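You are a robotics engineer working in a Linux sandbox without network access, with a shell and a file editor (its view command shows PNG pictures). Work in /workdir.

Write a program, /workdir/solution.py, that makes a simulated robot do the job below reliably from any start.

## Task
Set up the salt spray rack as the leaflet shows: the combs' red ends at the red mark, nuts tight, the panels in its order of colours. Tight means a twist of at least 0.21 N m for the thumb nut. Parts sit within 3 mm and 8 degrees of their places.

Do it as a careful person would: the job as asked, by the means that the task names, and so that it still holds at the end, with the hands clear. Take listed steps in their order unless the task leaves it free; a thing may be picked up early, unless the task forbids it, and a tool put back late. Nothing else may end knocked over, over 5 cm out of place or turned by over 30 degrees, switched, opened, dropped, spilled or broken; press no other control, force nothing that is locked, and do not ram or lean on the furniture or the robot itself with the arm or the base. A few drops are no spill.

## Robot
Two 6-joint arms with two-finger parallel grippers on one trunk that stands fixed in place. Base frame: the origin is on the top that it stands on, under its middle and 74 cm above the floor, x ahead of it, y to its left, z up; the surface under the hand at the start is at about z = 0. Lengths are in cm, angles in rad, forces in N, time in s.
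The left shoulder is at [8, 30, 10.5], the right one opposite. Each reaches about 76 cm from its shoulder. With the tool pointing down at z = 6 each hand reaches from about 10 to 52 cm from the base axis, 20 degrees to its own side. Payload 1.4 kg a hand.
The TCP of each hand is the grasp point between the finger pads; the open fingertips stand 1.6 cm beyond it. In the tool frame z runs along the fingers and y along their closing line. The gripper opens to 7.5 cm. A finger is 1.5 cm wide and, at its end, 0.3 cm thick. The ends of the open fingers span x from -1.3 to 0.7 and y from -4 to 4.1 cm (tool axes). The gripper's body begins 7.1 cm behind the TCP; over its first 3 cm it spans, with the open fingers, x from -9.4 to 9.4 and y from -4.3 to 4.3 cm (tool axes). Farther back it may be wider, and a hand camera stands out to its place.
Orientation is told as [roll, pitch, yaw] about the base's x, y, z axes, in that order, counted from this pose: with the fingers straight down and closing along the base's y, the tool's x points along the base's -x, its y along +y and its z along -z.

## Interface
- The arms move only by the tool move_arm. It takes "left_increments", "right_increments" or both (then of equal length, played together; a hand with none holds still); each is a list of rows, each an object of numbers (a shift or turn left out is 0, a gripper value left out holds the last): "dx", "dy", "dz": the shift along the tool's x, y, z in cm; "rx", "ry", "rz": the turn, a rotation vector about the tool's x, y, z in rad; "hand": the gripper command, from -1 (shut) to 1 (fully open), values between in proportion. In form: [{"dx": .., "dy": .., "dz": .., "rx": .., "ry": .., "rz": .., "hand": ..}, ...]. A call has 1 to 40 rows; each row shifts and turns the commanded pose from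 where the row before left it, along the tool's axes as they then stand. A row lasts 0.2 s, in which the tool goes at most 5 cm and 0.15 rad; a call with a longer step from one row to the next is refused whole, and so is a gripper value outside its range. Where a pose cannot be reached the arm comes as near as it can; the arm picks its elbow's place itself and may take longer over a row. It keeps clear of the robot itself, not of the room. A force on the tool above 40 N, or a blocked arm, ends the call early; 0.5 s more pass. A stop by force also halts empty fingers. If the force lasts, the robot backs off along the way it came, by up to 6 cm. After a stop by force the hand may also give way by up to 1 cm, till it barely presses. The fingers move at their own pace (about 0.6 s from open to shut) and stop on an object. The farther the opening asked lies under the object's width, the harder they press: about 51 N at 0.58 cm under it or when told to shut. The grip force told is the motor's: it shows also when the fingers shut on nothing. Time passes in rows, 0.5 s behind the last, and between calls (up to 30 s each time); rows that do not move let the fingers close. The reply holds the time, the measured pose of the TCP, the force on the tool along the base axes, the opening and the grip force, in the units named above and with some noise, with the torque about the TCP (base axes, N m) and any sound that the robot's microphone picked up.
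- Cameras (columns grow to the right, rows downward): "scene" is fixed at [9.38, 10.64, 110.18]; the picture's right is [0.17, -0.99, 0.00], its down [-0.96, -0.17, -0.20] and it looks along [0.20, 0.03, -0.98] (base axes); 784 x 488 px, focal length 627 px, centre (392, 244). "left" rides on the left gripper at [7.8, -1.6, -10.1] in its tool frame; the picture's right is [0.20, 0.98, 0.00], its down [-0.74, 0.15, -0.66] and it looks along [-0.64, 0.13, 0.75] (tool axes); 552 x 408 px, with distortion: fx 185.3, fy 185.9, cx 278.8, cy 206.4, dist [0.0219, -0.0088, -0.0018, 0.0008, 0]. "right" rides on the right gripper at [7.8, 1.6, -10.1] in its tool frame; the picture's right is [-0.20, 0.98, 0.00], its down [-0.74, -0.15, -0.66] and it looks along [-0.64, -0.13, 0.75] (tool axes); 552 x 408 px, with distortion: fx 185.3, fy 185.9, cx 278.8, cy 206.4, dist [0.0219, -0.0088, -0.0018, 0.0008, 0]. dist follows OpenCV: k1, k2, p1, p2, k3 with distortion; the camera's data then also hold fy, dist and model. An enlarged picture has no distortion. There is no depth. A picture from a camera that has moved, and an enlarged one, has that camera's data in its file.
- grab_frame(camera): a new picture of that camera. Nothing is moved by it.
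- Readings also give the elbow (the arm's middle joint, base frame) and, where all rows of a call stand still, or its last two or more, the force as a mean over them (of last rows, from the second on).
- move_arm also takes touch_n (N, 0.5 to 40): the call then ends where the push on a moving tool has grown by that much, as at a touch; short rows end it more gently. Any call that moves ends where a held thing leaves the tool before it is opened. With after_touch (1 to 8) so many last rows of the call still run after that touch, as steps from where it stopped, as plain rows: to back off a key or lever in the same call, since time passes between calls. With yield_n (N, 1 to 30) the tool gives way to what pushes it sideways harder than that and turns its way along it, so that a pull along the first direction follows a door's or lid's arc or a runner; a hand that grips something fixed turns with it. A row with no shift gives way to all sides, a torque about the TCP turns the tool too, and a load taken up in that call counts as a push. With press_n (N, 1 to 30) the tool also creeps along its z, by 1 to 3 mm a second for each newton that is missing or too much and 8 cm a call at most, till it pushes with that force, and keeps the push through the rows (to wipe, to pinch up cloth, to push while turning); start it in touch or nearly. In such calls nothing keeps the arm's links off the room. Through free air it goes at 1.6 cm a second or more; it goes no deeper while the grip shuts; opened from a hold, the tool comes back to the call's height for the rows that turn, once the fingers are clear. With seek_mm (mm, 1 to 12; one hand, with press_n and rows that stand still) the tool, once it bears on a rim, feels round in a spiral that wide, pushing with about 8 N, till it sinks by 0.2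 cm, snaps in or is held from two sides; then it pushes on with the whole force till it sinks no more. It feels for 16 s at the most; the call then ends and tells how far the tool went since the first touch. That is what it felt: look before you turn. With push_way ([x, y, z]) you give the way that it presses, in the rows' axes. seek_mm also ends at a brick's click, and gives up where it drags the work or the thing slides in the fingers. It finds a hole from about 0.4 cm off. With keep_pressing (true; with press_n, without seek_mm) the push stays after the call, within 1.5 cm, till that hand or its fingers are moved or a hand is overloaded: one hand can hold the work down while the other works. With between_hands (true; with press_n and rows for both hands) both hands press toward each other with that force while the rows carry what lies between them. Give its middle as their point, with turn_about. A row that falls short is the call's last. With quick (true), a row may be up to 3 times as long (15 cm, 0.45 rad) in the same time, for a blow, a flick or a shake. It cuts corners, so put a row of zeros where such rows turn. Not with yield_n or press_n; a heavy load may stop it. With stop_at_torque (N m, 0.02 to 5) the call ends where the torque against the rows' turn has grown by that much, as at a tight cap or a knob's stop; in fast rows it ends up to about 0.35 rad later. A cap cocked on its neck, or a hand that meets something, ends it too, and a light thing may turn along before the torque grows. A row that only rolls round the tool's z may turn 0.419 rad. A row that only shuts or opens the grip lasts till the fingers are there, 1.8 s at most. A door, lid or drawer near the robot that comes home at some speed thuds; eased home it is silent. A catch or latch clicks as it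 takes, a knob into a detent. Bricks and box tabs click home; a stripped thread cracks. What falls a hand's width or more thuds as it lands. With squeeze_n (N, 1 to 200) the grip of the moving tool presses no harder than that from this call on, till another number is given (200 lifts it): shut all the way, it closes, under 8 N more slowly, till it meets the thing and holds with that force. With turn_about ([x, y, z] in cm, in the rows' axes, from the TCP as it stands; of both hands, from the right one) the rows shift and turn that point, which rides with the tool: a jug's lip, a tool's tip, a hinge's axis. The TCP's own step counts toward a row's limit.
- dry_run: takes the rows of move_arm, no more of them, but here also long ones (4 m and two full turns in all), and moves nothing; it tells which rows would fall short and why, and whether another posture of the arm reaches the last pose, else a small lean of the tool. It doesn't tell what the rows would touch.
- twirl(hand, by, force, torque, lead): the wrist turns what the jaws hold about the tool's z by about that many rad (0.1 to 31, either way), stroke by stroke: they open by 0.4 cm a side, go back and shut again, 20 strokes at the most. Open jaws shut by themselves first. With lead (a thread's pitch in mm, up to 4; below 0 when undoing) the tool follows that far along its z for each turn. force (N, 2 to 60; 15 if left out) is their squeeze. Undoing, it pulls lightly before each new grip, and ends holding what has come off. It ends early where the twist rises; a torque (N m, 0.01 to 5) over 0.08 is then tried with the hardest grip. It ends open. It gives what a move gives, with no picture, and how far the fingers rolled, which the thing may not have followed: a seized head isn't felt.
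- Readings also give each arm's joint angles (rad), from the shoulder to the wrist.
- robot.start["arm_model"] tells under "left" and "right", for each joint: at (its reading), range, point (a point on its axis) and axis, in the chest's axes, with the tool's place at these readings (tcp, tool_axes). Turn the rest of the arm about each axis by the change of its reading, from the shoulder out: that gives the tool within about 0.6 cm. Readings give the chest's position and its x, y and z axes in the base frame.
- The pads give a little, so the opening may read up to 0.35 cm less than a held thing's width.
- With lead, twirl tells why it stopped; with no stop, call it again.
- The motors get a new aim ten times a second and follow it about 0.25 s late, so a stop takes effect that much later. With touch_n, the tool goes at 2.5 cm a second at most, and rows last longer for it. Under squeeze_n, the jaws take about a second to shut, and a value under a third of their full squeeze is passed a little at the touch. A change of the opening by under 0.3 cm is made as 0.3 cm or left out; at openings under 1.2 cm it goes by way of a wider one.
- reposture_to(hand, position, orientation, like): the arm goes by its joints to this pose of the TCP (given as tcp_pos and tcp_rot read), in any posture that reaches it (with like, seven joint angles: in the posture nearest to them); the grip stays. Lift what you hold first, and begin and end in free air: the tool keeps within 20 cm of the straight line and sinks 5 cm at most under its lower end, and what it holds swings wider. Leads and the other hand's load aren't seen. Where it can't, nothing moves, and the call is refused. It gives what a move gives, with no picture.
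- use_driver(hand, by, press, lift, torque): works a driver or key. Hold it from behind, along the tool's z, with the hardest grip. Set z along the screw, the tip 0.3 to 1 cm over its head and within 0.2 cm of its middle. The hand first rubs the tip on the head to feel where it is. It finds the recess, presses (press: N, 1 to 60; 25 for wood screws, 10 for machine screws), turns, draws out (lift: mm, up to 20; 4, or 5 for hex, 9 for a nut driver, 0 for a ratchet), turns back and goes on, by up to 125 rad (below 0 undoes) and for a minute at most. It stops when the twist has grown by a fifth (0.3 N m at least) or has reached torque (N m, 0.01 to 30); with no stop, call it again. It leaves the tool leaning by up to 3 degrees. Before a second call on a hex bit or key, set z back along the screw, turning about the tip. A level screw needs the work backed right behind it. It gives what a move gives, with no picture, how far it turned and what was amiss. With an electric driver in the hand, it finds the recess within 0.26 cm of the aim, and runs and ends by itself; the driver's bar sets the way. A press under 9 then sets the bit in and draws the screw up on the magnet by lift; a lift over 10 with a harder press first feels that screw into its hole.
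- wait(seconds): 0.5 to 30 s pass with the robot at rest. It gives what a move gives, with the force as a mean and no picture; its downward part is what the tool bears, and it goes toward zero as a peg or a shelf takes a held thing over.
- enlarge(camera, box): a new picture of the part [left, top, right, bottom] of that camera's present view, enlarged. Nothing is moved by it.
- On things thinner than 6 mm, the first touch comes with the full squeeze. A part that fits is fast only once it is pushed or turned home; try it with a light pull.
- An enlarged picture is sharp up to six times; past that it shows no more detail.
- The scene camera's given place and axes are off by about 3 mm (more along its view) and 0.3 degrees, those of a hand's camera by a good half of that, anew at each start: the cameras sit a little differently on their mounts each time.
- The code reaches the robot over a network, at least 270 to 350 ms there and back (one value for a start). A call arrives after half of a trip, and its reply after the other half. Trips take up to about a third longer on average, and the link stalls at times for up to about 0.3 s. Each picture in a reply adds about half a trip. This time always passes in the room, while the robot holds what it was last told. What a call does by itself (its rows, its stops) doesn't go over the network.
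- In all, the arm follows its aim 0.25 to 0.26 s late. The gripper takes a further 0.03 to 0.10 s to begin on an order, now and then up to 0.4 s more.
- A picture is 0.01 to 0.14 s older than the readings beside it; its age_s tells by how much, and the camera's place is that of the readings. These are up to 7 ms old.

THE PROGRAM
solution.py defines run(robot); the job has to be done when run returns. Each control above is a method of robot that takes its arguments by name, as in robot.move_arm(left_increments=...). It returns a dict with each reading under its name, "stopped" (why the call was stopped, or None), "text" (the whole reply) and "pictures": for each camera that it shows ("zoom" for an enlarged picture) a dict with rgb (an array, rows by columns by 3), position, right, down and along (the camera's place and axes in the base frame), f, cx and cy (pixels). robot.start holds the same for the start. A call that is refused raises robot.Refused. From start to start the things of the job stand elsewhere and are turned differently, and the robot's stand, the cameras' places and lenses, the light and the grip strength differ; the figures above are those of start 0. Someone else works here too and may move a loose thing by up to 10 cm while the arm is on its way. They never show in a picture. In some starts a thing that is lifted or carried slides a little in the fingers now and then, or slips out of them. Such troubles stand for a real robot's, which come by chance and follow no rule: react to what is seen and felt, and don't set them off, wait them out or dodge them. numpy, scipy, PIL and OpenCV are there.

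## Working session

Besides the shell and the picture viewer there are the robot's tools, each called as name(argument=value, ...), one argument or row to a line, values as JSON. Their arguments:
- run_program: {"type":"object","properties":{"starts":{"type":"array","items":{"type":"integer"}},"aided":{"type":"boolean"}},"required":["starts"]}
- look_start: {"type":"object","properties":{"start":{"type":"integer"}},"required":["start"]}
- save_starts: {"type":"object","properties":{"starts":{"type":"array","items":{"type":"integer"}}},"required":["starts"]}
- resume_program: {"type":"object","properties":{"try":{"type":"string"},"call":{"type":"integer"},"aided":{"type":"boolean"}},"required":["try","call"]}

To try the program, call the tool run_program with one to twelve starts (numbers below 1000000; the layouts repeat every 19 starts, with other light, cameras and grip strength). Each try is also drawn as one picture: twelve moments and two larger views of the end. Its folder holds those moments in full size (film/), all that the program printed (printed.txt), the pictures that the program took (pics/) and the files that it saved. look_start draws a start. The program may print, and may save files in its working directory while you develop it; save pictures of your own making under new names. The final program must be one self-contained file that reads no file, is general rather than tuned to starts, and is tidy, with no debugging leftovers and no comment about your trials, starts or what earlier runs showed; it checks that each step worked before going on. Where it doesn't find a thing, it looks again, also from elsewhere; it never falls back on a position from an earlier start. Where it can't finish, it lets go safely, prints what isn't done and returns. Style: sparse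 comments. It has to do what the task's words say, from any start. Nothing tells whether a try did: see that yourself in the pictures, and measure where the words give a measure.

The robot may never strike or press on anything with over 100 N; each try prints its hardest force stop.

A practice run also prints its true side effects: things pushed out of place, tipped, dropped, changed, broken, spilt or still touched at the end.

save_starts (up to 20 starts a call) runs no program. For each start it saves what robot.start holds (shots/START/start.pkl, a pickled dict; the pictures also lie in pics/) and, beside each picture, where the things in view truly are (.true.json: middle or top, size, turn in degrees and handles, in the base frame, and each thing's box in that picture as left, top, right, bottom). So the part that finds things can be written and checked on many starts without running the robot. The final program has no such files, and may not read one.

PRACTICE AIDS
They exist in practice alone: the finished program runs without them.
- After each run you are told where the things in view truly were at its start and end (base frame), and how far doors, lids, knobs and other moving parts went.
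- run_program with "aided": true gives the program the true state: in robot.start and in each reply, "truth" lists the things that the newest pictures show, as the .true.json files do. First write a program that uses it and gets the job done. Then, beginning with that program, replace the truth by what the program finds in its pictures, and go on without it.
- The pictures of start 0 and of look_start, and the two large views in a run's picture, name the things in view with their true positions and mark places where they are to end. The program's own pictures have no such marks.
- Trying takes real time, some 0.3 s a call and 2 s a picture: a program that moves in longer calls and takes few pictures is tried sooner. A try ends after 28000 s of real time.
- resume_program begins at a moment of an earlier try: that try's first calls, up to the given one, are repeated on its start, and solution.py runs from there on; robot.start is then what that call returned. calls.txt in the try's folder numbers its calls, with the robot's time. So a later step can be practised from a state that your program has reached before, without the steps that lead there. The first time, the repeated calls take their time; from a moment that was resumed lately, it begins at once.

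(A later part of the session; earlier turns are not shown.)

```bash
cd /workdir && wc -l src/* && cat src/p7_job*
```

```text
   105 src/p0_geom.py
   248 src/p1_arm.py
   303 src/p2_shapes.py
   363 src/p3_vision.py
   388 src/p4_world.py
   155 src/p5_plan.py
   307 src/p6_grips.py
   765 src/p7_job.py
  2634 total


# ---------------------------------------------------------------- the job

COLOURS = {"red": (0.6, 0, -1.1), "blue": (-0.3, 0.38, -1.0), "green": (-0.55, -0.3, -0.75),
           "gold": (0.1, -0.45, -0.7), "silver": (-0.1, -0.02, -0.7), "black": (-0.05, -0.03, -1.35)}

THREAD, PITCH, TIGHT = 0.7, 0.125, 0.35
NUT_GRIP, NUT_OPENING, NUT_STEP = 2.45, 3.7, 0.13
SIDE_BIAS = 0.04  # the pictures put a panel this much too far toward the rack's -y
IN_ITS_SLOT = np.array([0.4, 1.0, 0.25, 0.05, 0.12, 0.05])
SUNK = {CYLINDER: 0.33, FUNNEL: 0.3, NUT: 0.35}


def name_colours(tints):
    """Gives six tints one name each, or None if that is in doubt."""
    if tints[:, 3].min() < 40:
        return None
    cost = (((tints[:, None, :3] / tints[:, None, 3:] - np.array(list(COLOURS.values()))) * [1, 1, 0.5]) ** 2).sum(2)
    orders = np.array(list(itertools.permutations(range(6))))
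    totals = cost[np.arange(6), orders].sum(1)
    best, second = np.argsort(totals)[:2]
    return [list(COLOURS)[i] for i in orders[best]] if totals[second] - totals[best] > 0.06 else None


def around(point, radius):
    return point + box(-radius, radius, -radius, radius, -0.5 * radius, 0.5 * radius)


class Job:
    def __init__(self, robot):
        self.robot, self.world = robot, World(robot)
        self.arms, self.base = self.world.arms, self.world.base
        self.placed, self.order, self.turning = {}, None, None

    # ------------------------------------------------------------ moving

    def travel(self, arm, q):
        for _ in range(4):
            arm.resync()
            room = Room(self.world, arm)
            try:
                arm.follow(room.paced(room.route(arm.q, q)))
            except Barred:
                continue
            if np.abs(arm.q - q).max() < 2.5 * DEG:
                return
        raise Trouble(f"the {arm.name} arm does not get there")

    def glide(self, arm, poses, step=0.8, learn=False):
        """Moves the tool along straight lines through some poses."""
        arm.resync()
        rows, last = [], arm.true_tool()
        for pose in poses:
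            d = untwist(inv(last) @ pose)
            count = int(max(norm(d[:3]), 12 * norm(d[3:])) / step) + 1
            rows += [blend(last, pose, t) for t in np.arange(1, count + 1) / count]
            last = pose
        Q, room = arm.reach(np.array(rows))
        if room[-1] < -0.03:
            raise Trouble(f"out of reach of the {arm.name} arm")
        arm.follow(np.clip(Q, LOW, HIGH), learn)

    def stand_off(self, arm, pose, distances):
        """Goes to the first of the poses at these distances that is in reach and clear."""
        Q, room = arm.reach(np.array([pose(d) for d in distances]))
        clear = Room(self.world, arm).clearance(Q, 1.0)
        good = np.flatnonzero((room > 0.01) & (clear >= clear[-1] - 0.05))
        if not len(good):
            raise Trouble(f"out of reach of the {arm.name} arm")
        self.travel(arm, Q[good[0]])
        return distances[good[0]]

    def park(self, arm):
        if np.abs(arm.q - REST).max() > 0.06:
            self.travel(arm, REST)

    # ------------------------------------------------------------ looking

    def look(self, camera, points=None, things=None, handled=None):
        picture = self.world.shoot(camera, points)
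        seen = self.world.review(picture, things, handled)
        if things is None:
            if not self.world.surveyed:
                self.world.measure_table(picture)
            self.world.search_all(picture)
        return seen

    def viewpoint(self, point):
        """An empty arm and joint angles from which its camera sees a point well."""
        options = []
        for arm in self.arms:
            if not arm.held:
                Q = RNG.uniform([-1.7, -0.9, -0.8, -1.3, -0.7, -1.8], [1.7, 0.9, 1.0, -0.15, 0.7, 1.8], (8000, 6))
                T = arm.true_tool(Q)
                Y = apply(inv(T @ arm.camera.local), point[None])[:, 0]
                U, rise = arm.camera.lens.pixels(Y), unit((T @ arm.camera.local)[:, :3, 3] - point)[:, 2]
                good = (Y[:, 2] > 10) & (np.abs(U - [276, 105]) < [150, 60]).all(1) & (T[:, 2, 3] > 14)
                cost = np.abs(norm(Y, axis=1) - 24) + 15 * np.abs(rise - 0.8) + RNG.uniform(0, 12, len(Q))
                best = np.flatnonzero(good)[np.argsort(cost[good])[:30]]
                if len(best):
                    options += [(cost[i], arm, Q[i]) for i in best[Room(self.world, arm).clearance(Q[best]) > 3]]
        for _, arm, q in sorted(options, key=first):
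            pose = arm.true_tool(q) @ arm.camera.local
            if not self.world.cover(arm.camera, pose=pose).hides(apply(inv(pose), point[None] + 3 * UP))[0]:
                return arm, q
        return min(options, key=first)[1:] if options else None

    def face(self, point):
        """Brings a hand's camera to where it sees a point well, if that can be done."""
        choice = self.viewpoint(point)
        if choice is None:
            return self.world.cameras["scene"]
        arm, q = choice
        if not self.world.other(arm).held:
            self.park(self.world.other(arm))
        arm.open(OPEN)
        self.travel(arm, q)
        return arm.camera

    def look_at(self, point, radius):
        camera = self.face(point)
        seen = self.look(camera)
        return {**seen, **{t: s for t, s in self.look(camera, around(point, radius)).items() if s is not None}}

    def look_round(self, wanted, tries):
        """Looks from here and there, most of all where little has been seen, till these things are found."""
        world = self.world
        for _ in range(tries):
            unsure = [t for t in wanted if t.known and t.sightings < 2]
            if unsure:
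                self.look_at(unsure[0].pose[:3, 3], 10)
            elif all(t.known for t in wanted):
                return
            else:
                odds = world.interest ** 2 * world.over_table(world.cells)
                self.look_at(world.cells[RNG.choice(len(odds), p=odds / odds.sum())], 12)

    def survey(self):
        world, scene = self.world, self.world.cameras["scene"]
        for arm in self.arms:
            arm.resync()
            arm.follow([arm.q + [0, -0.15, -0.1, 0, 0, 0], REST])
        self.look(scene)
        for y in np.linspace(world.table[0] + 25, world.table[1] - 25, 3):
            self.look(scene, box(5, 58, y - 20, y + 20, 0, 5))
        for arm in self.arms:
            for swing in (-0.85, 0, 0.85):
                q = REST + [swing * arm.side, 0, 0, 0, 0, 0]
                if Room(world, arm).clearance(q)[0] > 2 and (swing <= 0 or abs(world.table[arm.side > 0]) > 60):
                    self.travel(arm, q)
                    self.look(arm.camera)
            self.park(arm)
        self.look_round(world.things, 14)
        world.surveyed = True

    def colour_order(self):
        """Reads the leaflet's row of panels from the red end, and names the panels."""
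        world, panels = self.world, self.world.all(PANEL)
        for _ in range(8):
            order, names = name_colours(world.leaflet.tints), name_colours(np.array([p.tints[0] for p in panels]))
            if order and names:
                for panel, name in zip(panels, names):
                    panel.colour = name
                self.order = [panels[names.index(colour)] for colour in order]
                return
            self.look_round([world.leaflet, world.block], 10)
            thing, point = (world.block, 6 * UP) if order else (world.leaflet, LEAFLET.patches[3][0])
            if thing.known:
                self.look_at(apply(thing.pose, point[None])[0], 10)
        raise Trouble("the colours cannot be told")

    # ------------------------------------------------------------ taking

    def grasp(self, thing, way):
        world, arm, handling = self.world, way.arm, HANDLING[thing.shape]
        approach, planned = handling.twins[way.twin] @ handling.approaches[way.family], thing.pose

        def goal(back):
            return thing.pose @ approach @ shift(z=-back)

        def check(seen):
            if True not in seen and thing.known and not isinstance(thing.parent, Arm):
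                world.doubt(thing)
            if True not in seen or not thing.known or moved(thing.shape, planned, thing.pose) > 1.3:
                raise Trouble(f"the {thing} is not where it was")

        def close_look():
            return self.look(arm.camera, around(goal(-1)[:3, 3], 3.5), [thing], thing.parent and thing).get(thing)

        def settle(back):
            return arm.settle(arm.reach(goal(back))[0], shift(z=0.8), np.array([0.12, 0.09, 0.12, 0.02, 0.03, 0.02]), 4)

        arm.open(way.opening)
        back = self.stand_off(arm, goal, (7, 5, BACK))
        check([self.look(arm.camera).get(thing), thing.known and close_look()])
        above = goal(BACK)
        try:
            tight = way.opening - handling.spans[way.family] < 1.5
            self.glide(arm, [goal(back - 0.7), goal(2.5 if tight else 1.5)], learn=True)
            check([close_look() is not False])
            if tight:
                settle(2.5)
            self.glide(arm, [goal(0)], 0.5)
            if settle(0) > 4:
                raise Trouble(f"the fingers do not get round the {thing}")
            if thing.shape is PANEL and thing.parent is None and abs(thing.pose[2, 2]) < 0.1:
                self.glide(arm, [shift(z=-0.45) @ arm.true_tool()], 0.2)  # the tips have to be on the table
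            arm.shut(handling.squeeze)
            if abs(arm.width + 0.1 - handling.widths[way.family]) > 0.45:
                raise Trouble(f"the fingers missed the {thing}")
        except Trouble:
            arm.open(way.opening)
            if (inv(above) @ arm.true_tool())[2, 3] > 0.5:
                self.glide(arm, [above])
            raise
        slip = untwist(inv(goal(0)) @ arm.true_tool()) * [1, 0, 1, 0, 1, 0]
        G, thing.last, thing.home = handling.grips[way.family], thing.pose, (thing.parent, thing.local)
        A = adjoint(G @ shift(z=0.8))
        world.put(thing, arm, inv(G @ twist(slip)), A @ spread([0.15, 0.03, 0.15], [1, 2, 1]) @ A.T)
        arm.held, arm.family = thing, way.family

    def find_again(self, arm, thing):
        """Seeks a part around its supposed place, with ever more leeway. None if the pictures cannot tell."""
        frame, seen = np.vstack([around(corner, 2) for corner in apply(thing.pose, np.vstack(thing.shape.corners))]), []
        for points in (frame, None):
            seen.append(self.world.observe(self.world.shoot(arm.camera, points), thing, LEEWAYS))
            if seen[-1]:
                return True
        return False if False in seen else None

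    def check_hold(self, arm):
        seen = self.find_again(arm, arm.held)
        if seen is False or not (seen or self.holds(arm)):
            raise Trouble(f"the {arm.held} is not seen in the hand")

    def pick(self, thing, way):
        self.park(self.world.other(way.arm))
        lift = lift_of(thing)
        self.grasp(thing, way)
        self.glide(way.arm, [shift(*lift) @ way.arm.true_tool()], 0.6)
        self.check_hold(way.arm)

    def let_go(self, arm, thing):
        """Opens as wide as there is room for, and draws back."""
        arm.held = None
        poses = arm.true_tool() @ shift(z=-np.array([0, 1, 2, BACK]))
        room, Q = Room(self.world, arm, without=thing), arm.reach(poses)[0]
        width = min(arm.width, HANDLING[thing.shape].widths.max()) + 0.1
        gaps = [gap for gap in (2.8, 2.0, 1.2) if room.clearance(Q, 1.0, width + gap).min() > 0.35]
        arm.open(width + max(gaps, default=LET_GO))
        self.glide(arm, poses[-1:])

    def hand_over(self, thing, pose, way):
        giver = thing.parent
        self.park(way.arm)
        self.travel(giver, giver.reach(pose)[0])
        self.check_hold(giver)
        self.world.passing = True
        try:
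            self.grasp(thing, way)
            self.let_go(giver, thing)
            self.check_hold(way.arm)
        finally:
            self.park(giver if way.arm.held else way.arm)
            self.world.passing = False

    # ------------------------------------------------------------ setting down

    def offset(self, thing, place):
        """A part's pose in its place's frame, turned to the nearest pose that looks the same."""
        M = inv(frame_of(place)) @ thing.pose
        if thing.shape.round:
            return M @ rz(-np.arctan2(M[1, 0] - M[0, 1], M[0, 0] + M[1, 1]))
        return max(M @ np.array(thing.shape.twins), key=np.trace)

    def heights(self, thing, place):
        """How far the corners of a part's underside are above where they belong."""
        return (apply(self.offset(thing, place), thing.shape.feet) - thing.shape.feet)[:, 2]

    def seated(self, thing, place, within=0.25):
        M = self.offset(thing, place)
        if thing.shape is FUNNEL:
            return norm((M @ shift(z=4))[:3, 3] - 4 * UP) < within + 0.25 and norm(untwist(M)[3:]) < 5 * DEG
        return (norm(M[:2, 3]) < within + (0 if thing.shape is PANEL else 0.15) and norm(untwist(M)[3:]) < 6 * DEG
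                and abs(self.heights(thing, place).max()) < within + 0.3 * (M[2, 3] < 0))

    def inside(self, thing, place):
        """Whether a part's underside has passed the rim of its seat."""
        heights = self.heights(thing, place)
        return heights.max() < place.depth - SUNK.get(thing.shape, 0.17) or heights.min() < 0.05

    def watch(self, arm, thing, place, width=1.0):
        """Close looks at a part and its seat."""
        things = [place.parent, *self.world.children(place.parent), *([thing] if thing.parent is arm else [])]
        F = frame_of(place) @ shift(z=place.depth)
        spots = {COMB: [(-11, 0, 1, 5), (11, 0, 1, 5)], PANEL: [(0, 0, 1.5, 5)], FUNNEL: [(0, 0, 1.5, 5)]}
        frames = [around(apply(F, np.array([s[:3]]))[0], width * s[3]) for s in spots.get(thing.shape, [(0, 0, 0, 4.5)])]
        if thing.shape is CYLINDER:
            frames = [np.vstack([*frames, apply(thing.pose, circle(2.2, 10.5))])]
        if thing.shape is COMB:
            self.look(self.world.cameras["scene"], np.vstack(frames), things)
        seen = [self.look(arm.camera, frame, things, thing) for frame in frames]
        return any(s.get(thing) for s in seen)

    def steer(self, arm, thing, place, goal, looks):
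        """Corrects the arm, and looks again while that takes much, till the part in hand is at its goal."""
        tolerance = HANDLING[thing.shape].tolerance
        for _ in range(max(looks, 1)):
            if looks and not self.watch(arm, thing, place):
                self.check_hold(arm)
            if looks and self.inside(thing, place) and norm(self.offset(thing, place)[:2, 3]) < 0.25:
< truncated lines 323-460 >
...g.parent
        goal = self.bring(arm, thing, place, twin)
        try:
            self.enter(arm, thing, place, goal)
        except Trouble:
            self.draw_out(arm, thing, place, 1.2)
            raise
        self.leave(arm, thing, place)

    def draw_out(self, arm, thing, place, clear):
        rise = place.depth + clear - self.offset(thing, place)[2, 3]
        self.glide(arm, [shift(*frame_of(place)[:3, 2] * rise) @ arm.true_tool()], 0.4)

    def leave(self, arm, thing, place):
        world = self.world
        arm.relax()
        world.attach(thing, place.parent)
        if thing.shape is PANEL:
            lean = 2.8 * DEG * (place.parent is self.base)  # it leans on by the play of its slot
            pose = place.pose @ shift(-lean, self.offset(thing, place)[1, 3]) @ ry(lean)
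            world.put(thing, place.parent, pose, spread([0.05, 0.08, 0.04], [0.3, 0.7, 0.4]))
        elif thing.shape is BAR:
            pose = shift(z=-self.offset(thing, place)[2, 3]) @ thing.local
            world.put(thing, place.parent, pose, spread([0.08, 0.1, 0.03], [0.8, 0.8, 2]))
        else:
            fall = 0.06 + abs(self.offset(thing, place)[2, 3]) * (thing.shape is not NUT)
            world.loosen(thing, spread([0.06, 0.06, fall], {COMB: 0.2, FUNNEL: 3}.get(thing.shape, 2)))
        thing.home = (place.parent, thing.local)
        if thing.shape is NUT:
            arm.held, self.turning = None, (arm, thing)
            return
        self.let_go(arm, thing)
        if not self.watch(arm, thing, place) and not self.find_again(arm, thing):
            world.forget(thing)
            raise Trouble(f"the {thing} is not seen in its place")

    # ------------------------------------------------------------ nuts

    def sweep(self, arm, nut, place):
        """The turns about the stud, in clockwise order, through which the hand is clear down to the last stroke."""
        angles = np.arange(0, 2 * np.pi, NUT_STEP)
        Q, room = arm.reach(frame_of(place) @ shift(z=NUT_GRIP - THREAD) @ rz(angles) @ DOWN)
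        clear = Room(self.world, arm, without=nut, partner=REST).clearance(Q, 1.0, NUT_OPENING)
        order = np.argsort(-Q[:, 5])
        good = ((room > 0.04) & (clear > 0.02))[order]
        runs = [run for run in np.split(np.arange(len(order)), np.flatnonzero(np.diff(good)) + 1) if good[run[0]]]
        return angles[order[max(runs, key=len)]] if runs else []

    def twist_on(self, arm, Q, friction):
        """One stroke, in small steps wherever the nut resists; returns the twist and how far it turned."""
        start, rest, twists, easy = arm.q, list(Q[1:]), [0.0], True
        while rest and np.mean(twists[-2:]) < TIGHT:
            try:
                arm.follow(rest if easy else rest[:1], learn=False, **(dict(stop_at_torque=0.15) if easy else {}))
                rest = [] if easy else rest[1:]
            except Stopped:
                if arm.width < 2 or not easy:
                    raise
                rest = [q for q in rest[1:] if q[5] < arm.q[5] - 0.5 * NUT_STEP]
            twists.append(arm.torque[2] - friction)
            easy = not easy and max(twists[-2:]) < 0.07
        return np.mean(twists[-2:]), start[5] - arm.q[5]

    def free_nut(self):
        if self.turning:
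            self.let_go(*self.turning)
            self.turning = None

    def tighten(self, nut, place):
        def grips(angles, lower=0.0):
            return frame_of(place) @ shift(z=self.offset(nut, place)[2, 3] + NUT_GRIP - lower) @ rz(angles) @ DOWN

        def near(arm):
            return self.turning == (arm, nut)

        arm, angles = max(((a, self.sweep(a, nut, place)) for a in self.arms), key=lambda s: len(s[1]) + 15 * near(s[0]) * (len(s[1]) > 6))
        if len(angles) < 4:
            raise Trouble("there is no room to turn the nut")
        if not near(arm) or np.abs(arm.reach(grips(angles))[0] - arm.q).max(1).min() > 0.15:
            self.free_nut()
        arm.open(NUT_OPENING)
        if not self.turning:
            self.park(self.world.other(arm))
            self.stand_off(arm, lambda back: grips(angles[-1], -back), (BACK, 2.0))
            self.look(arm.camera)
            self.watch(arm, nut, place)
            self.glide(arm, [grips(angles[-1])], 0.5)
        total, frictions, self.turning = 0.0, [0.12], (arm, nut)
        for stroke in itertools.count():
            arm.resync()
            Q = arm.reach(grips(angles, -0.1))[0]
            arm.follow(Q[max(np.abs(Q - arm.q).max(1).argmin(), 1)::-1], learn=False)
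            frictions.append(-arm.torque[2])
            if stroke % 3 == 0:
                self.world.loosen(nut, spread([0.02, 0.02, 0.1], 0.3))
                self.watch(arm, nut, place)
            arm.settle(arm.reach(grips(angles[0]))[0], shift(z=1.3), np.array([0.15, 0.2, 0.15, 0.03, 0.03, 0.1]), 4)
            arm.shut(200)
            if abs(arm.width - 2.7) > 0.3:
                raise Trouble("the fingers missed the nut")
            caught = self.offset(nut, place)[2, 3] < -0.3 and total < 45
            twist, turned = self.twist_on(arm, arm.reach(grips(angles, 0 if caught else 0.15))[0], max(np.median(frictions), 0.1))
            total += turned
            nut.local = shift(z=-min(turned * PITCH / (2 * np.pi), max(self.offset(nut, place)[2, 3] + THREAD, 0))) @ nut.local
            arm.relax(NUT_OPENING)
            if twist >= TIGHT or total > 70:
                break
        self.free_nut()
        self.world.loosen(nut, spread([0.02, 0.02, 0.15], 0.3))
        self.watch(arm, nut, place)
        if twist < TIGHT or self.offset(nut, place)[2, 3] > 0.3 - THREAD:
            raise Trouble("the nut is not tight on its bar")

    # ------------------------------------------------------------ the steps

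    def sits(self, thing, place, grace=0.0):
        if not thing.known or isinstance(thing.parent, Arm):
            return False
        if thing.shape is NUT:
            return norm(self.offset(thing, place)[:2, 3]) < 0.4 and -1 < self.offset(thing, place)[2, 3] < 0.4
        return self.seated(thing, place, grace + (0.2 if thing.shape is PANEL else 0.3))

    def occupants(self, parts, place):
        return [t for t in parts if t.known and t.parent is place.parent and norm(self.offset(t, place)[:3, 3]) < 2.5]

    def look_again(self, thing, place):
        self.free_nut()
        self.world.loosen(thing, self.world.slack(thing, 2))
        for _ in range(2):
            self.look_at(frame_of(place)[:3, 3], 15 if thing.shape is COMB else 6)

    def advance(self, parts, place, chance):
        """Makes the next move that brings one of some equal parts nearer to a place."""
        self.free_nut()
        self.look_round([self.base], 10)
        if not any(t.known for t in parts):
            self.look_round(parts, 10)
        if not self.base.known or not any(t.known for t in parts):
            raise Trouble(f"the base or a {parts[0]} is not found")
        thing, plan = next_move(self.world, parts, place, list(self.placed), chance)
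        if not plan:
            if not isinstance(thing.parent, Arm) and not self.look_at(thing.pose[:3, 3], 8).get(thing) and thing.known:
                self.world.forget(thing)
            raise Trouble(f"no way to bring the {thing} to its place")
        self.carry_out(thing, plan)

    def carry_out(self, thing, plan):
        _, way, (where, how) = plan
        if isinstance(where, Slot) and thing.parent is self.base and (np.abs(untwist(self.offset(thing, where))) < IN_ITS_SLOT).all():
            self.shift_over(thing, way, where)
        elif not isinstance(thing.parent, Arm):
            self.pick(thing, way)
        elif isinstance(how, Way):
            self.hand_over(thing, where, how)
        elif where.parent:
            self.insert(thing, where, how)
        else:
            self.set_down(thing, where, how)

    def put_aside(self):
        for arm in self.arms:
            if arm.held and (plan := Planner(self.world, arm.held, 0.5).aside(arm.held.last[:3, 3])):
                self.carry_out(arm.held, plan)

    def deliver(self, parts, place):
        troubles = 0
        for move in range(30):
            try:
                for thing in self.occupants(parts, place):
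                    if thing.shape is not PANEL and not self.sits(thing, place):
                        self.look_again(thing, place)
                for thing in parts:
                    if self.sits(thing, place, 0.15 * (thing.shape is PANEL and move > 0)):  # panels are inspected later
                        if thing.shape is NUT:
                            self.tighten(thing, place)
                        self.placed[thing] = place
                        return
                if troubles > 2:
                    troubles = 0
                    self.put_aside()
                self.advance(self.occupants(parts, place) or parts, place, 0.2 + 0.3 * max(move - 1, 0))
            except Trouble as trouble:
                print("trying anew:", trouble)
                self.recover()
                troubles = troubles + 1 if any(arm.held for arm in self.arms) else 0
        raise Trouble(f"a {parts[0]} could not be put in its place")

    def recover(self):
        """Finds out what the hands still hold, and looks for what is lost."""
        for _ in range(3):
            try:
                self.free_nut()
                for arm in self.arms:
                    thing = arm.held
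                    if thing and thing.parent is not arm:
                        self.let_go(arm, thing)
                    elif thing and not self.holds(arm):
                        print(f"the {thing} has left the hand")
                        self.seek_fallen(arm, thing)
                for panel in self.world.all(PANEL):
                    if panel.local is None:
                        self.seek_panel(panel)
                if not all(t.known for t in self.world.things):
                    self.look(self.world.cameras["scene"])
                    self.look_round([t for t in self.world.things if t.last is not None], 3)
                return
            except Trouble as trouble:
                print("trying anew:", trouble)

    def seek_fallen(self, arm, thing):
        """Looks first in the seat or socket that the part came from, then on the table."""
        world, fell, (parent, local) = self.world, thing.pose, thing.home
        arm.held = None
        if thing.shape is not PANEL and world.vacant(thing) and norm((parent.pose @ local - fell)[:3, 3]) < 9:
            world.put(thing, parent, local, spread(0.1, 1.5))
            if self.find_again(arm, thing):
                return
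        world.put(thing, None, fell, spread(1, 1))
        world.forget(thing)
        if thing.shape is not PANEL:
            self.look(arm.camera)

    def seek_panel(self, panel):
        views = []
        while len(views) < 6 and not (len(views) > 2 and self.world.search_tipped(views[-4:], panel)):
            picture = self.world.shoot(self.face(np.r_[panel.last[:2, 3], 4]))
            self.world.review(picture)
            views.append(View(self.world, picture, panel))

    def holds(self, arm):
        arm.play([arm.command])
        return arm.width > max(HANDLING[arm.held.shape].widths[arm.family] - 0.6, 0.04)

    def fit_all(self, shape):
        for pose in SEATS[shape]:
            if not any(np.allclose(p.pose, pose) for p in self.placed.values()):
                self.deliver([t for t in self.world.all(shape) if t not in self.placed], Place(self.base, pose, HANDLING[shape].depth))

    def fit_panels(self):
        """Fills the slots from the far end, but leaves for later a panel that is hard to get at."""
        while waiting := [(p, Slot(self.world, x)) for p, x in zip(self.order, SLOTS) if p not in self.placed]:
            options = []
            for panel, slot in waiting[::-1]:
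                plan = panel.known and self.base.known and Planner(self.world, panel, 0.2).plan(slot)
                options.append((plan[0] * (panel.parent is self.world.block) if plan else np.inf, panel, slot))
                if options[-1][0] < 6:
                    break
            _, panel, slot = min(options, key=first)
            self.deliver([panel], slot)

    def overview(self):
        """Swings the arms aside and takes a close look at the panels from above."""
        world, middle = self.world, self.base.pose[:3, 3]
        for arm in self.arms:
            Q = REST + np.outer([0, 0.85, 1.3], np.eye(6)[0] * arm.side)
            away = np.minimum(norm(arm.tool(Q)[:, :2, 3] - middle[:2], axis=1), 36) * (Room(world, arm).clearance(Q) > 2)
            self.travel(arm, Q[away.argmax()])
        for panel in world.children(self.base):
            world.loosen(panel, spread([0, 0.1, 0], 0) * (panel.shape is PANEL))
        self.look(world.cameras["scene"], apply(self.base.pose, box(-16, 16, -8.5, 3, 0, 11)), [self.base, *world.children(self.base)])

    def inspect(self):
        """Looks at the rack from here and there, and strikes off the parts that do not sit well."""
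        self.look_round([self.base], 10)
        for x in (-6, 6):
            self.look_at(apply(self.base.pose, np.array([[x, -1, 5]]))[0], 12)
        self.overview()
        for thing, place in list(self.placed.items()):
            if thing.shape in (PANEL, FUNNEL) and not self.sits(thing, place, 0.02):
                print(f"the {thing} does not sit well")
                del self.placed[thing]

    def missing(self):
        return [t for t in self.world.things if t.shape in HANDLING and not (t in self.placed and self.sits(t, self.placed[t], 0.1))]

    def persist(self, step):
        for _ in range(3):
            try:
                return step()
            except Trouble as trouble:
                print("trying anew:", trouble)
                self.recover()

    def work(self):
        if not self.world.surveyed:
            self.persist(self.survey)
        if not self.order:
            self.persist(self.colour_order)
        if not self.order:
            raise Trouble("the order of the panels is not known")
        for shape in (COMB, BAR, NUT):
            self.fit_all(shape)
        for shapes in ((), (CYLINDER, FUNNEL)):
            for _ in range(5):
                self.fit_panels()
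                for shape in shapes:
                    self.fit_all(shape)
                count = len(self.placed)
                self.persist(self.inspect)
                if len(self.placed) == count:
                    break

    def stand_down(self):
        self.put_aside()
        for arm in self.arms:
            self.park(arm)


def run(robot):
    job = Job(robot)
    try:
        job.work()
    except (Trouble, robot.Refused, np.linalg.LinAlgError) as trouble:
        print("giving up:", trouble)
    job.persist(job.stand_down)
    print("not done: " + ", ".join(map(str, job.missing())) if job.missing() else "the rack is set up")
```

```bash
cd /workdir && sed -n 318,465p src/p7_job.py
```

```text
                return

    def bring(self, arm, thing, place, twin):
        """Carries a part to just above its seat; returns the tool's pose for any height of the part."""
        def goal(height):
            return frame_of(place) @ shift(z=height) @ twin @ inv(thing.local)

        self.park(self.world.other(arm))
        planned = frame_of(place)
        above = self.stand_off(arm, goal, place.depth + np.array([4, 2.5, 1.2]))
        seen = self.look(arm.camera)
        if not seen.get(thing):
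            self.check_hold(arm)
        if place.parent:
            if not place.parent.known or seen.get(place.parent) is False or moved(thing.shape, planned, frame_of(place)) > 1.3:
                raise Trouble(f"the {place.parent} is not where it was")
            if any(self.sits(t, place) for t in self.world.all(thing.shape)):
                raise Trouble(f"the place of the {thing} is taken")
            self.watch(arm, thing, place, 1 if thing.shape is COMB else 1.8)
        self.glide(arm, [goal(above - 0.5), goal(place.depth + 0.55)], 0.6, learn=True)
        return goal

    def set_down(self, thing, place, twin):
        arm, world = thing.parent, self.world
        self.glide(arm, [self.bring(arm, thing, place, twin)(-0.15)], 0.3)
        pose = shift(z=-place.pose[2, 3]) @ place.pose @ twin
        pose[:2, 3] = thing.pose[:2, 3]
        world.put(thing, None, pose, world.on_table(thing.shape, pose, 0.3, 2))
        arm.relax()
        self.let_go(arm, thing)
        self.look(arm.camera)

    def enter(self, arm, thing, place, goal):
        """Feels for the seat's mouth, aims anew by where the part is seen to touch, and pushes it home."""
        aim, yaw, drifts, pushes = np.zeros(2), 0.0, [], []

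        def hover():
            F = frame_of(place)
            q = arm.reach(F @ shift(*aim) @ rz(yaw) @ inv(F) @ goal(place.depth))[0]
            return arm.true_tool(q - arm.lowering(q, apply(thing.local, thing.shape.feet), 0.3))

        for attempt in range(7 if thing.shape is COMB else 12):
            self.steer(arm, thing, place, hover, 4 * (attempt % 4 == 0 or attempt - 1 in pushes))
            start, aimed = arm.q, aim + ((thing.pose - hover() @ thing.local)[:3, 3] @ frame_of(place)[:3, :2])
            if not self.inside(thing, place):
                drop = self.offset(thing, place)[2, 3] - place.depth + 0.45 + SUNK.get(thing.shape, 0.17)
                arm.follow([start + arm.lowering(start, apply(thing.local, thing.shape.feet).mean(0)[None], drop)], learn=False)
            if thing.shape is COMB and not self.inside(thing, place):
                arm.wiggle(2 * DEG)
            if self.inside(thing, place):
                if self.push_home(arm, thing, place, goal):
                    return
                pushes.append(attempt)
                if len(pushes) > 3:
                    break
            drifts.append(self.touching(arm, thing, place) - aimed)
            scatter = RNG.normal(size=3) * min(0.015 * attempt + 0.03 * len(pushes), 0.1)
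            aim, yaw = np.clip(-np.mean(drifts[-3:], 0), -0.4, 0.4) + scatter[:2], scatter[2] / 15
            if attempt in pushes:
                self.draw_out(arm, thing, place, 0.5)
            else:
                arm.follow([start], learn=False)
        raise Trouble(f"the {thing} does not go into its place")

    def touching(self, arm, thing, place):
        """Where a part rests on its seat's rim. The camera judges distance worst, but the height is known."""
        before = self.world.snapshot()
        self.world.loosen(thing, spread(0.1, 0.3))
        self.watch(arm, thing, place)
        sight = unit((thing.pose - arm.camera.pose)[:3, 3]) @ frame_of(place)[:3, :3]
        high = self.heights(thing, place).mean() - place.depth
        high = np.clip(high, -0.2, 0.2) * (high > -0.5)
        miss = self.offset(thing, place)[:2, 3] - sight[:2] * high / min(sight[2], -0.6)
        self.world.restore(before)
        return miss

    def push_home(self, arm, thing, place, goal):
        """Goes down step by step as long as the part follows; True if it ends in its seat."""
        slides = thing.shape is PANEL
        across = shift(*frame_of(place)[:3, :2] @ (np.clip(self.offset(thing, place)[:2, 3], -0.1, 0.1) * [1, not slides]))
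        lowest = 0.4 if slides else -0.3
        for step in itertools.count(0.9, 0.4):
            height = self.offset(thing, place)[2, 3]
            self.glide(arm, [across @ goal(max(height - step, lowest))], 0.3)
            if height - step < lowest or self.offset(thing, place)[2, 3] > height - 0.25:
                break
        if slides:
            return self.line_up(arm, thing, place, lambda height: across @ goal(height))
        for further in (0.7, 0):
            self.world.loosen(thing, self.world.slack(thing, 0.3))
            arm.travel += 0.1
            self.watch(arm, thing, place)
            if self.seated(thing, place, 0.6 if thing.shape is BAR else 0.25):
                return True
            if further:
                self.glide(arm, [across @ goal(max(self.offset(thing, place)[2, 3] - 1.2, -further))], 0.3)
        return False

    def line_up(self, arm, panel, slot, goal, stood=None):
        """Slides a panel along its slot, just off the bottom, and lets it down so that it lands in the middle."""
        def lowered(depth):
            return arm.q + arm.lowering(arm.q, panel.local[None, :3, 3], depth)

        self.watch(arm, panel, slot)
        bias = SIDE_BIAS + (0 if stood is None else np.clip(stood - self.offset(panel, slot)[1, 3], -0.25, 0.25))
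        level = max(self.offset(panel, slot)[2, 3] + 0.1, 0.35)
        if level > 1.8:
            return False
        for attempt in range(5):
            _, side, height = self.offset(panel, slot)[:3, 3]
            landing = (inv(frame_of(slot)) @ arm.true_tool(lowered(height)) @ panel.local)[1, 3] + bias
            if abs(landing) < 0.07 + 0.02 * attempt:
                break
            aim = shift(*frame_of(slot)[:3, 1] * (side - landing)) @ goal(level)
            arm.settle(arm.reach(aim)[0], panel.local, np.array([0.2, 0.05, 0.15, DEG, 2 * DEG, 2 * DEG]), 5)
            self.watch(arm, panel, slot)
        while (height := self.offset(panel, slot)[2, 3]) > -0.05:
            arm.follow([lowered(min(height + 0.2, 0.45))], learn=False)
            if self.offset(panel, slot)[2, 3] > height - 0.2:
                break
        return True

    def shift_over(self, panel, way, slot):
        """Centres a panel that stands in its slot."""
        arm, before = way.arm, self.offset(panel, slot)
        twin = inv(before) @ inv(frame_of(slot)) @ panel.pose
        self.park(self.world.other(arm))
        self.grasp(panel, way)
        self.line_up(arm, panel, slot, lambda height: frame_of(slot) @ shift(z=height) @ twin @ inv(panel.local), before[1, 3])
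        self.leave(arm, panel, slot)

    def insert(self, thing, place, twin):
        arm = thing.parent
        goal = self.bring(arm, thing, place, twin)
        try:
            self.enter(arm, thing, place, goal)
        except Trouble:
            self.draw_out(arm, thing, place, 1.2)
            raise
        self.leave(arm, thing, place)

    def draw_out(self, arm, thing, place, clear):
        rise = place.depth + clear - self.offset(thing, place)[2, 3]
        self.glide(arm, [shift(*frame_of(place)[:3, 2] * rise) @ arm.true_tool()], 0.4)

    def leave(self, arm, thing, place):
        world = self.world
        arm.relax()
```

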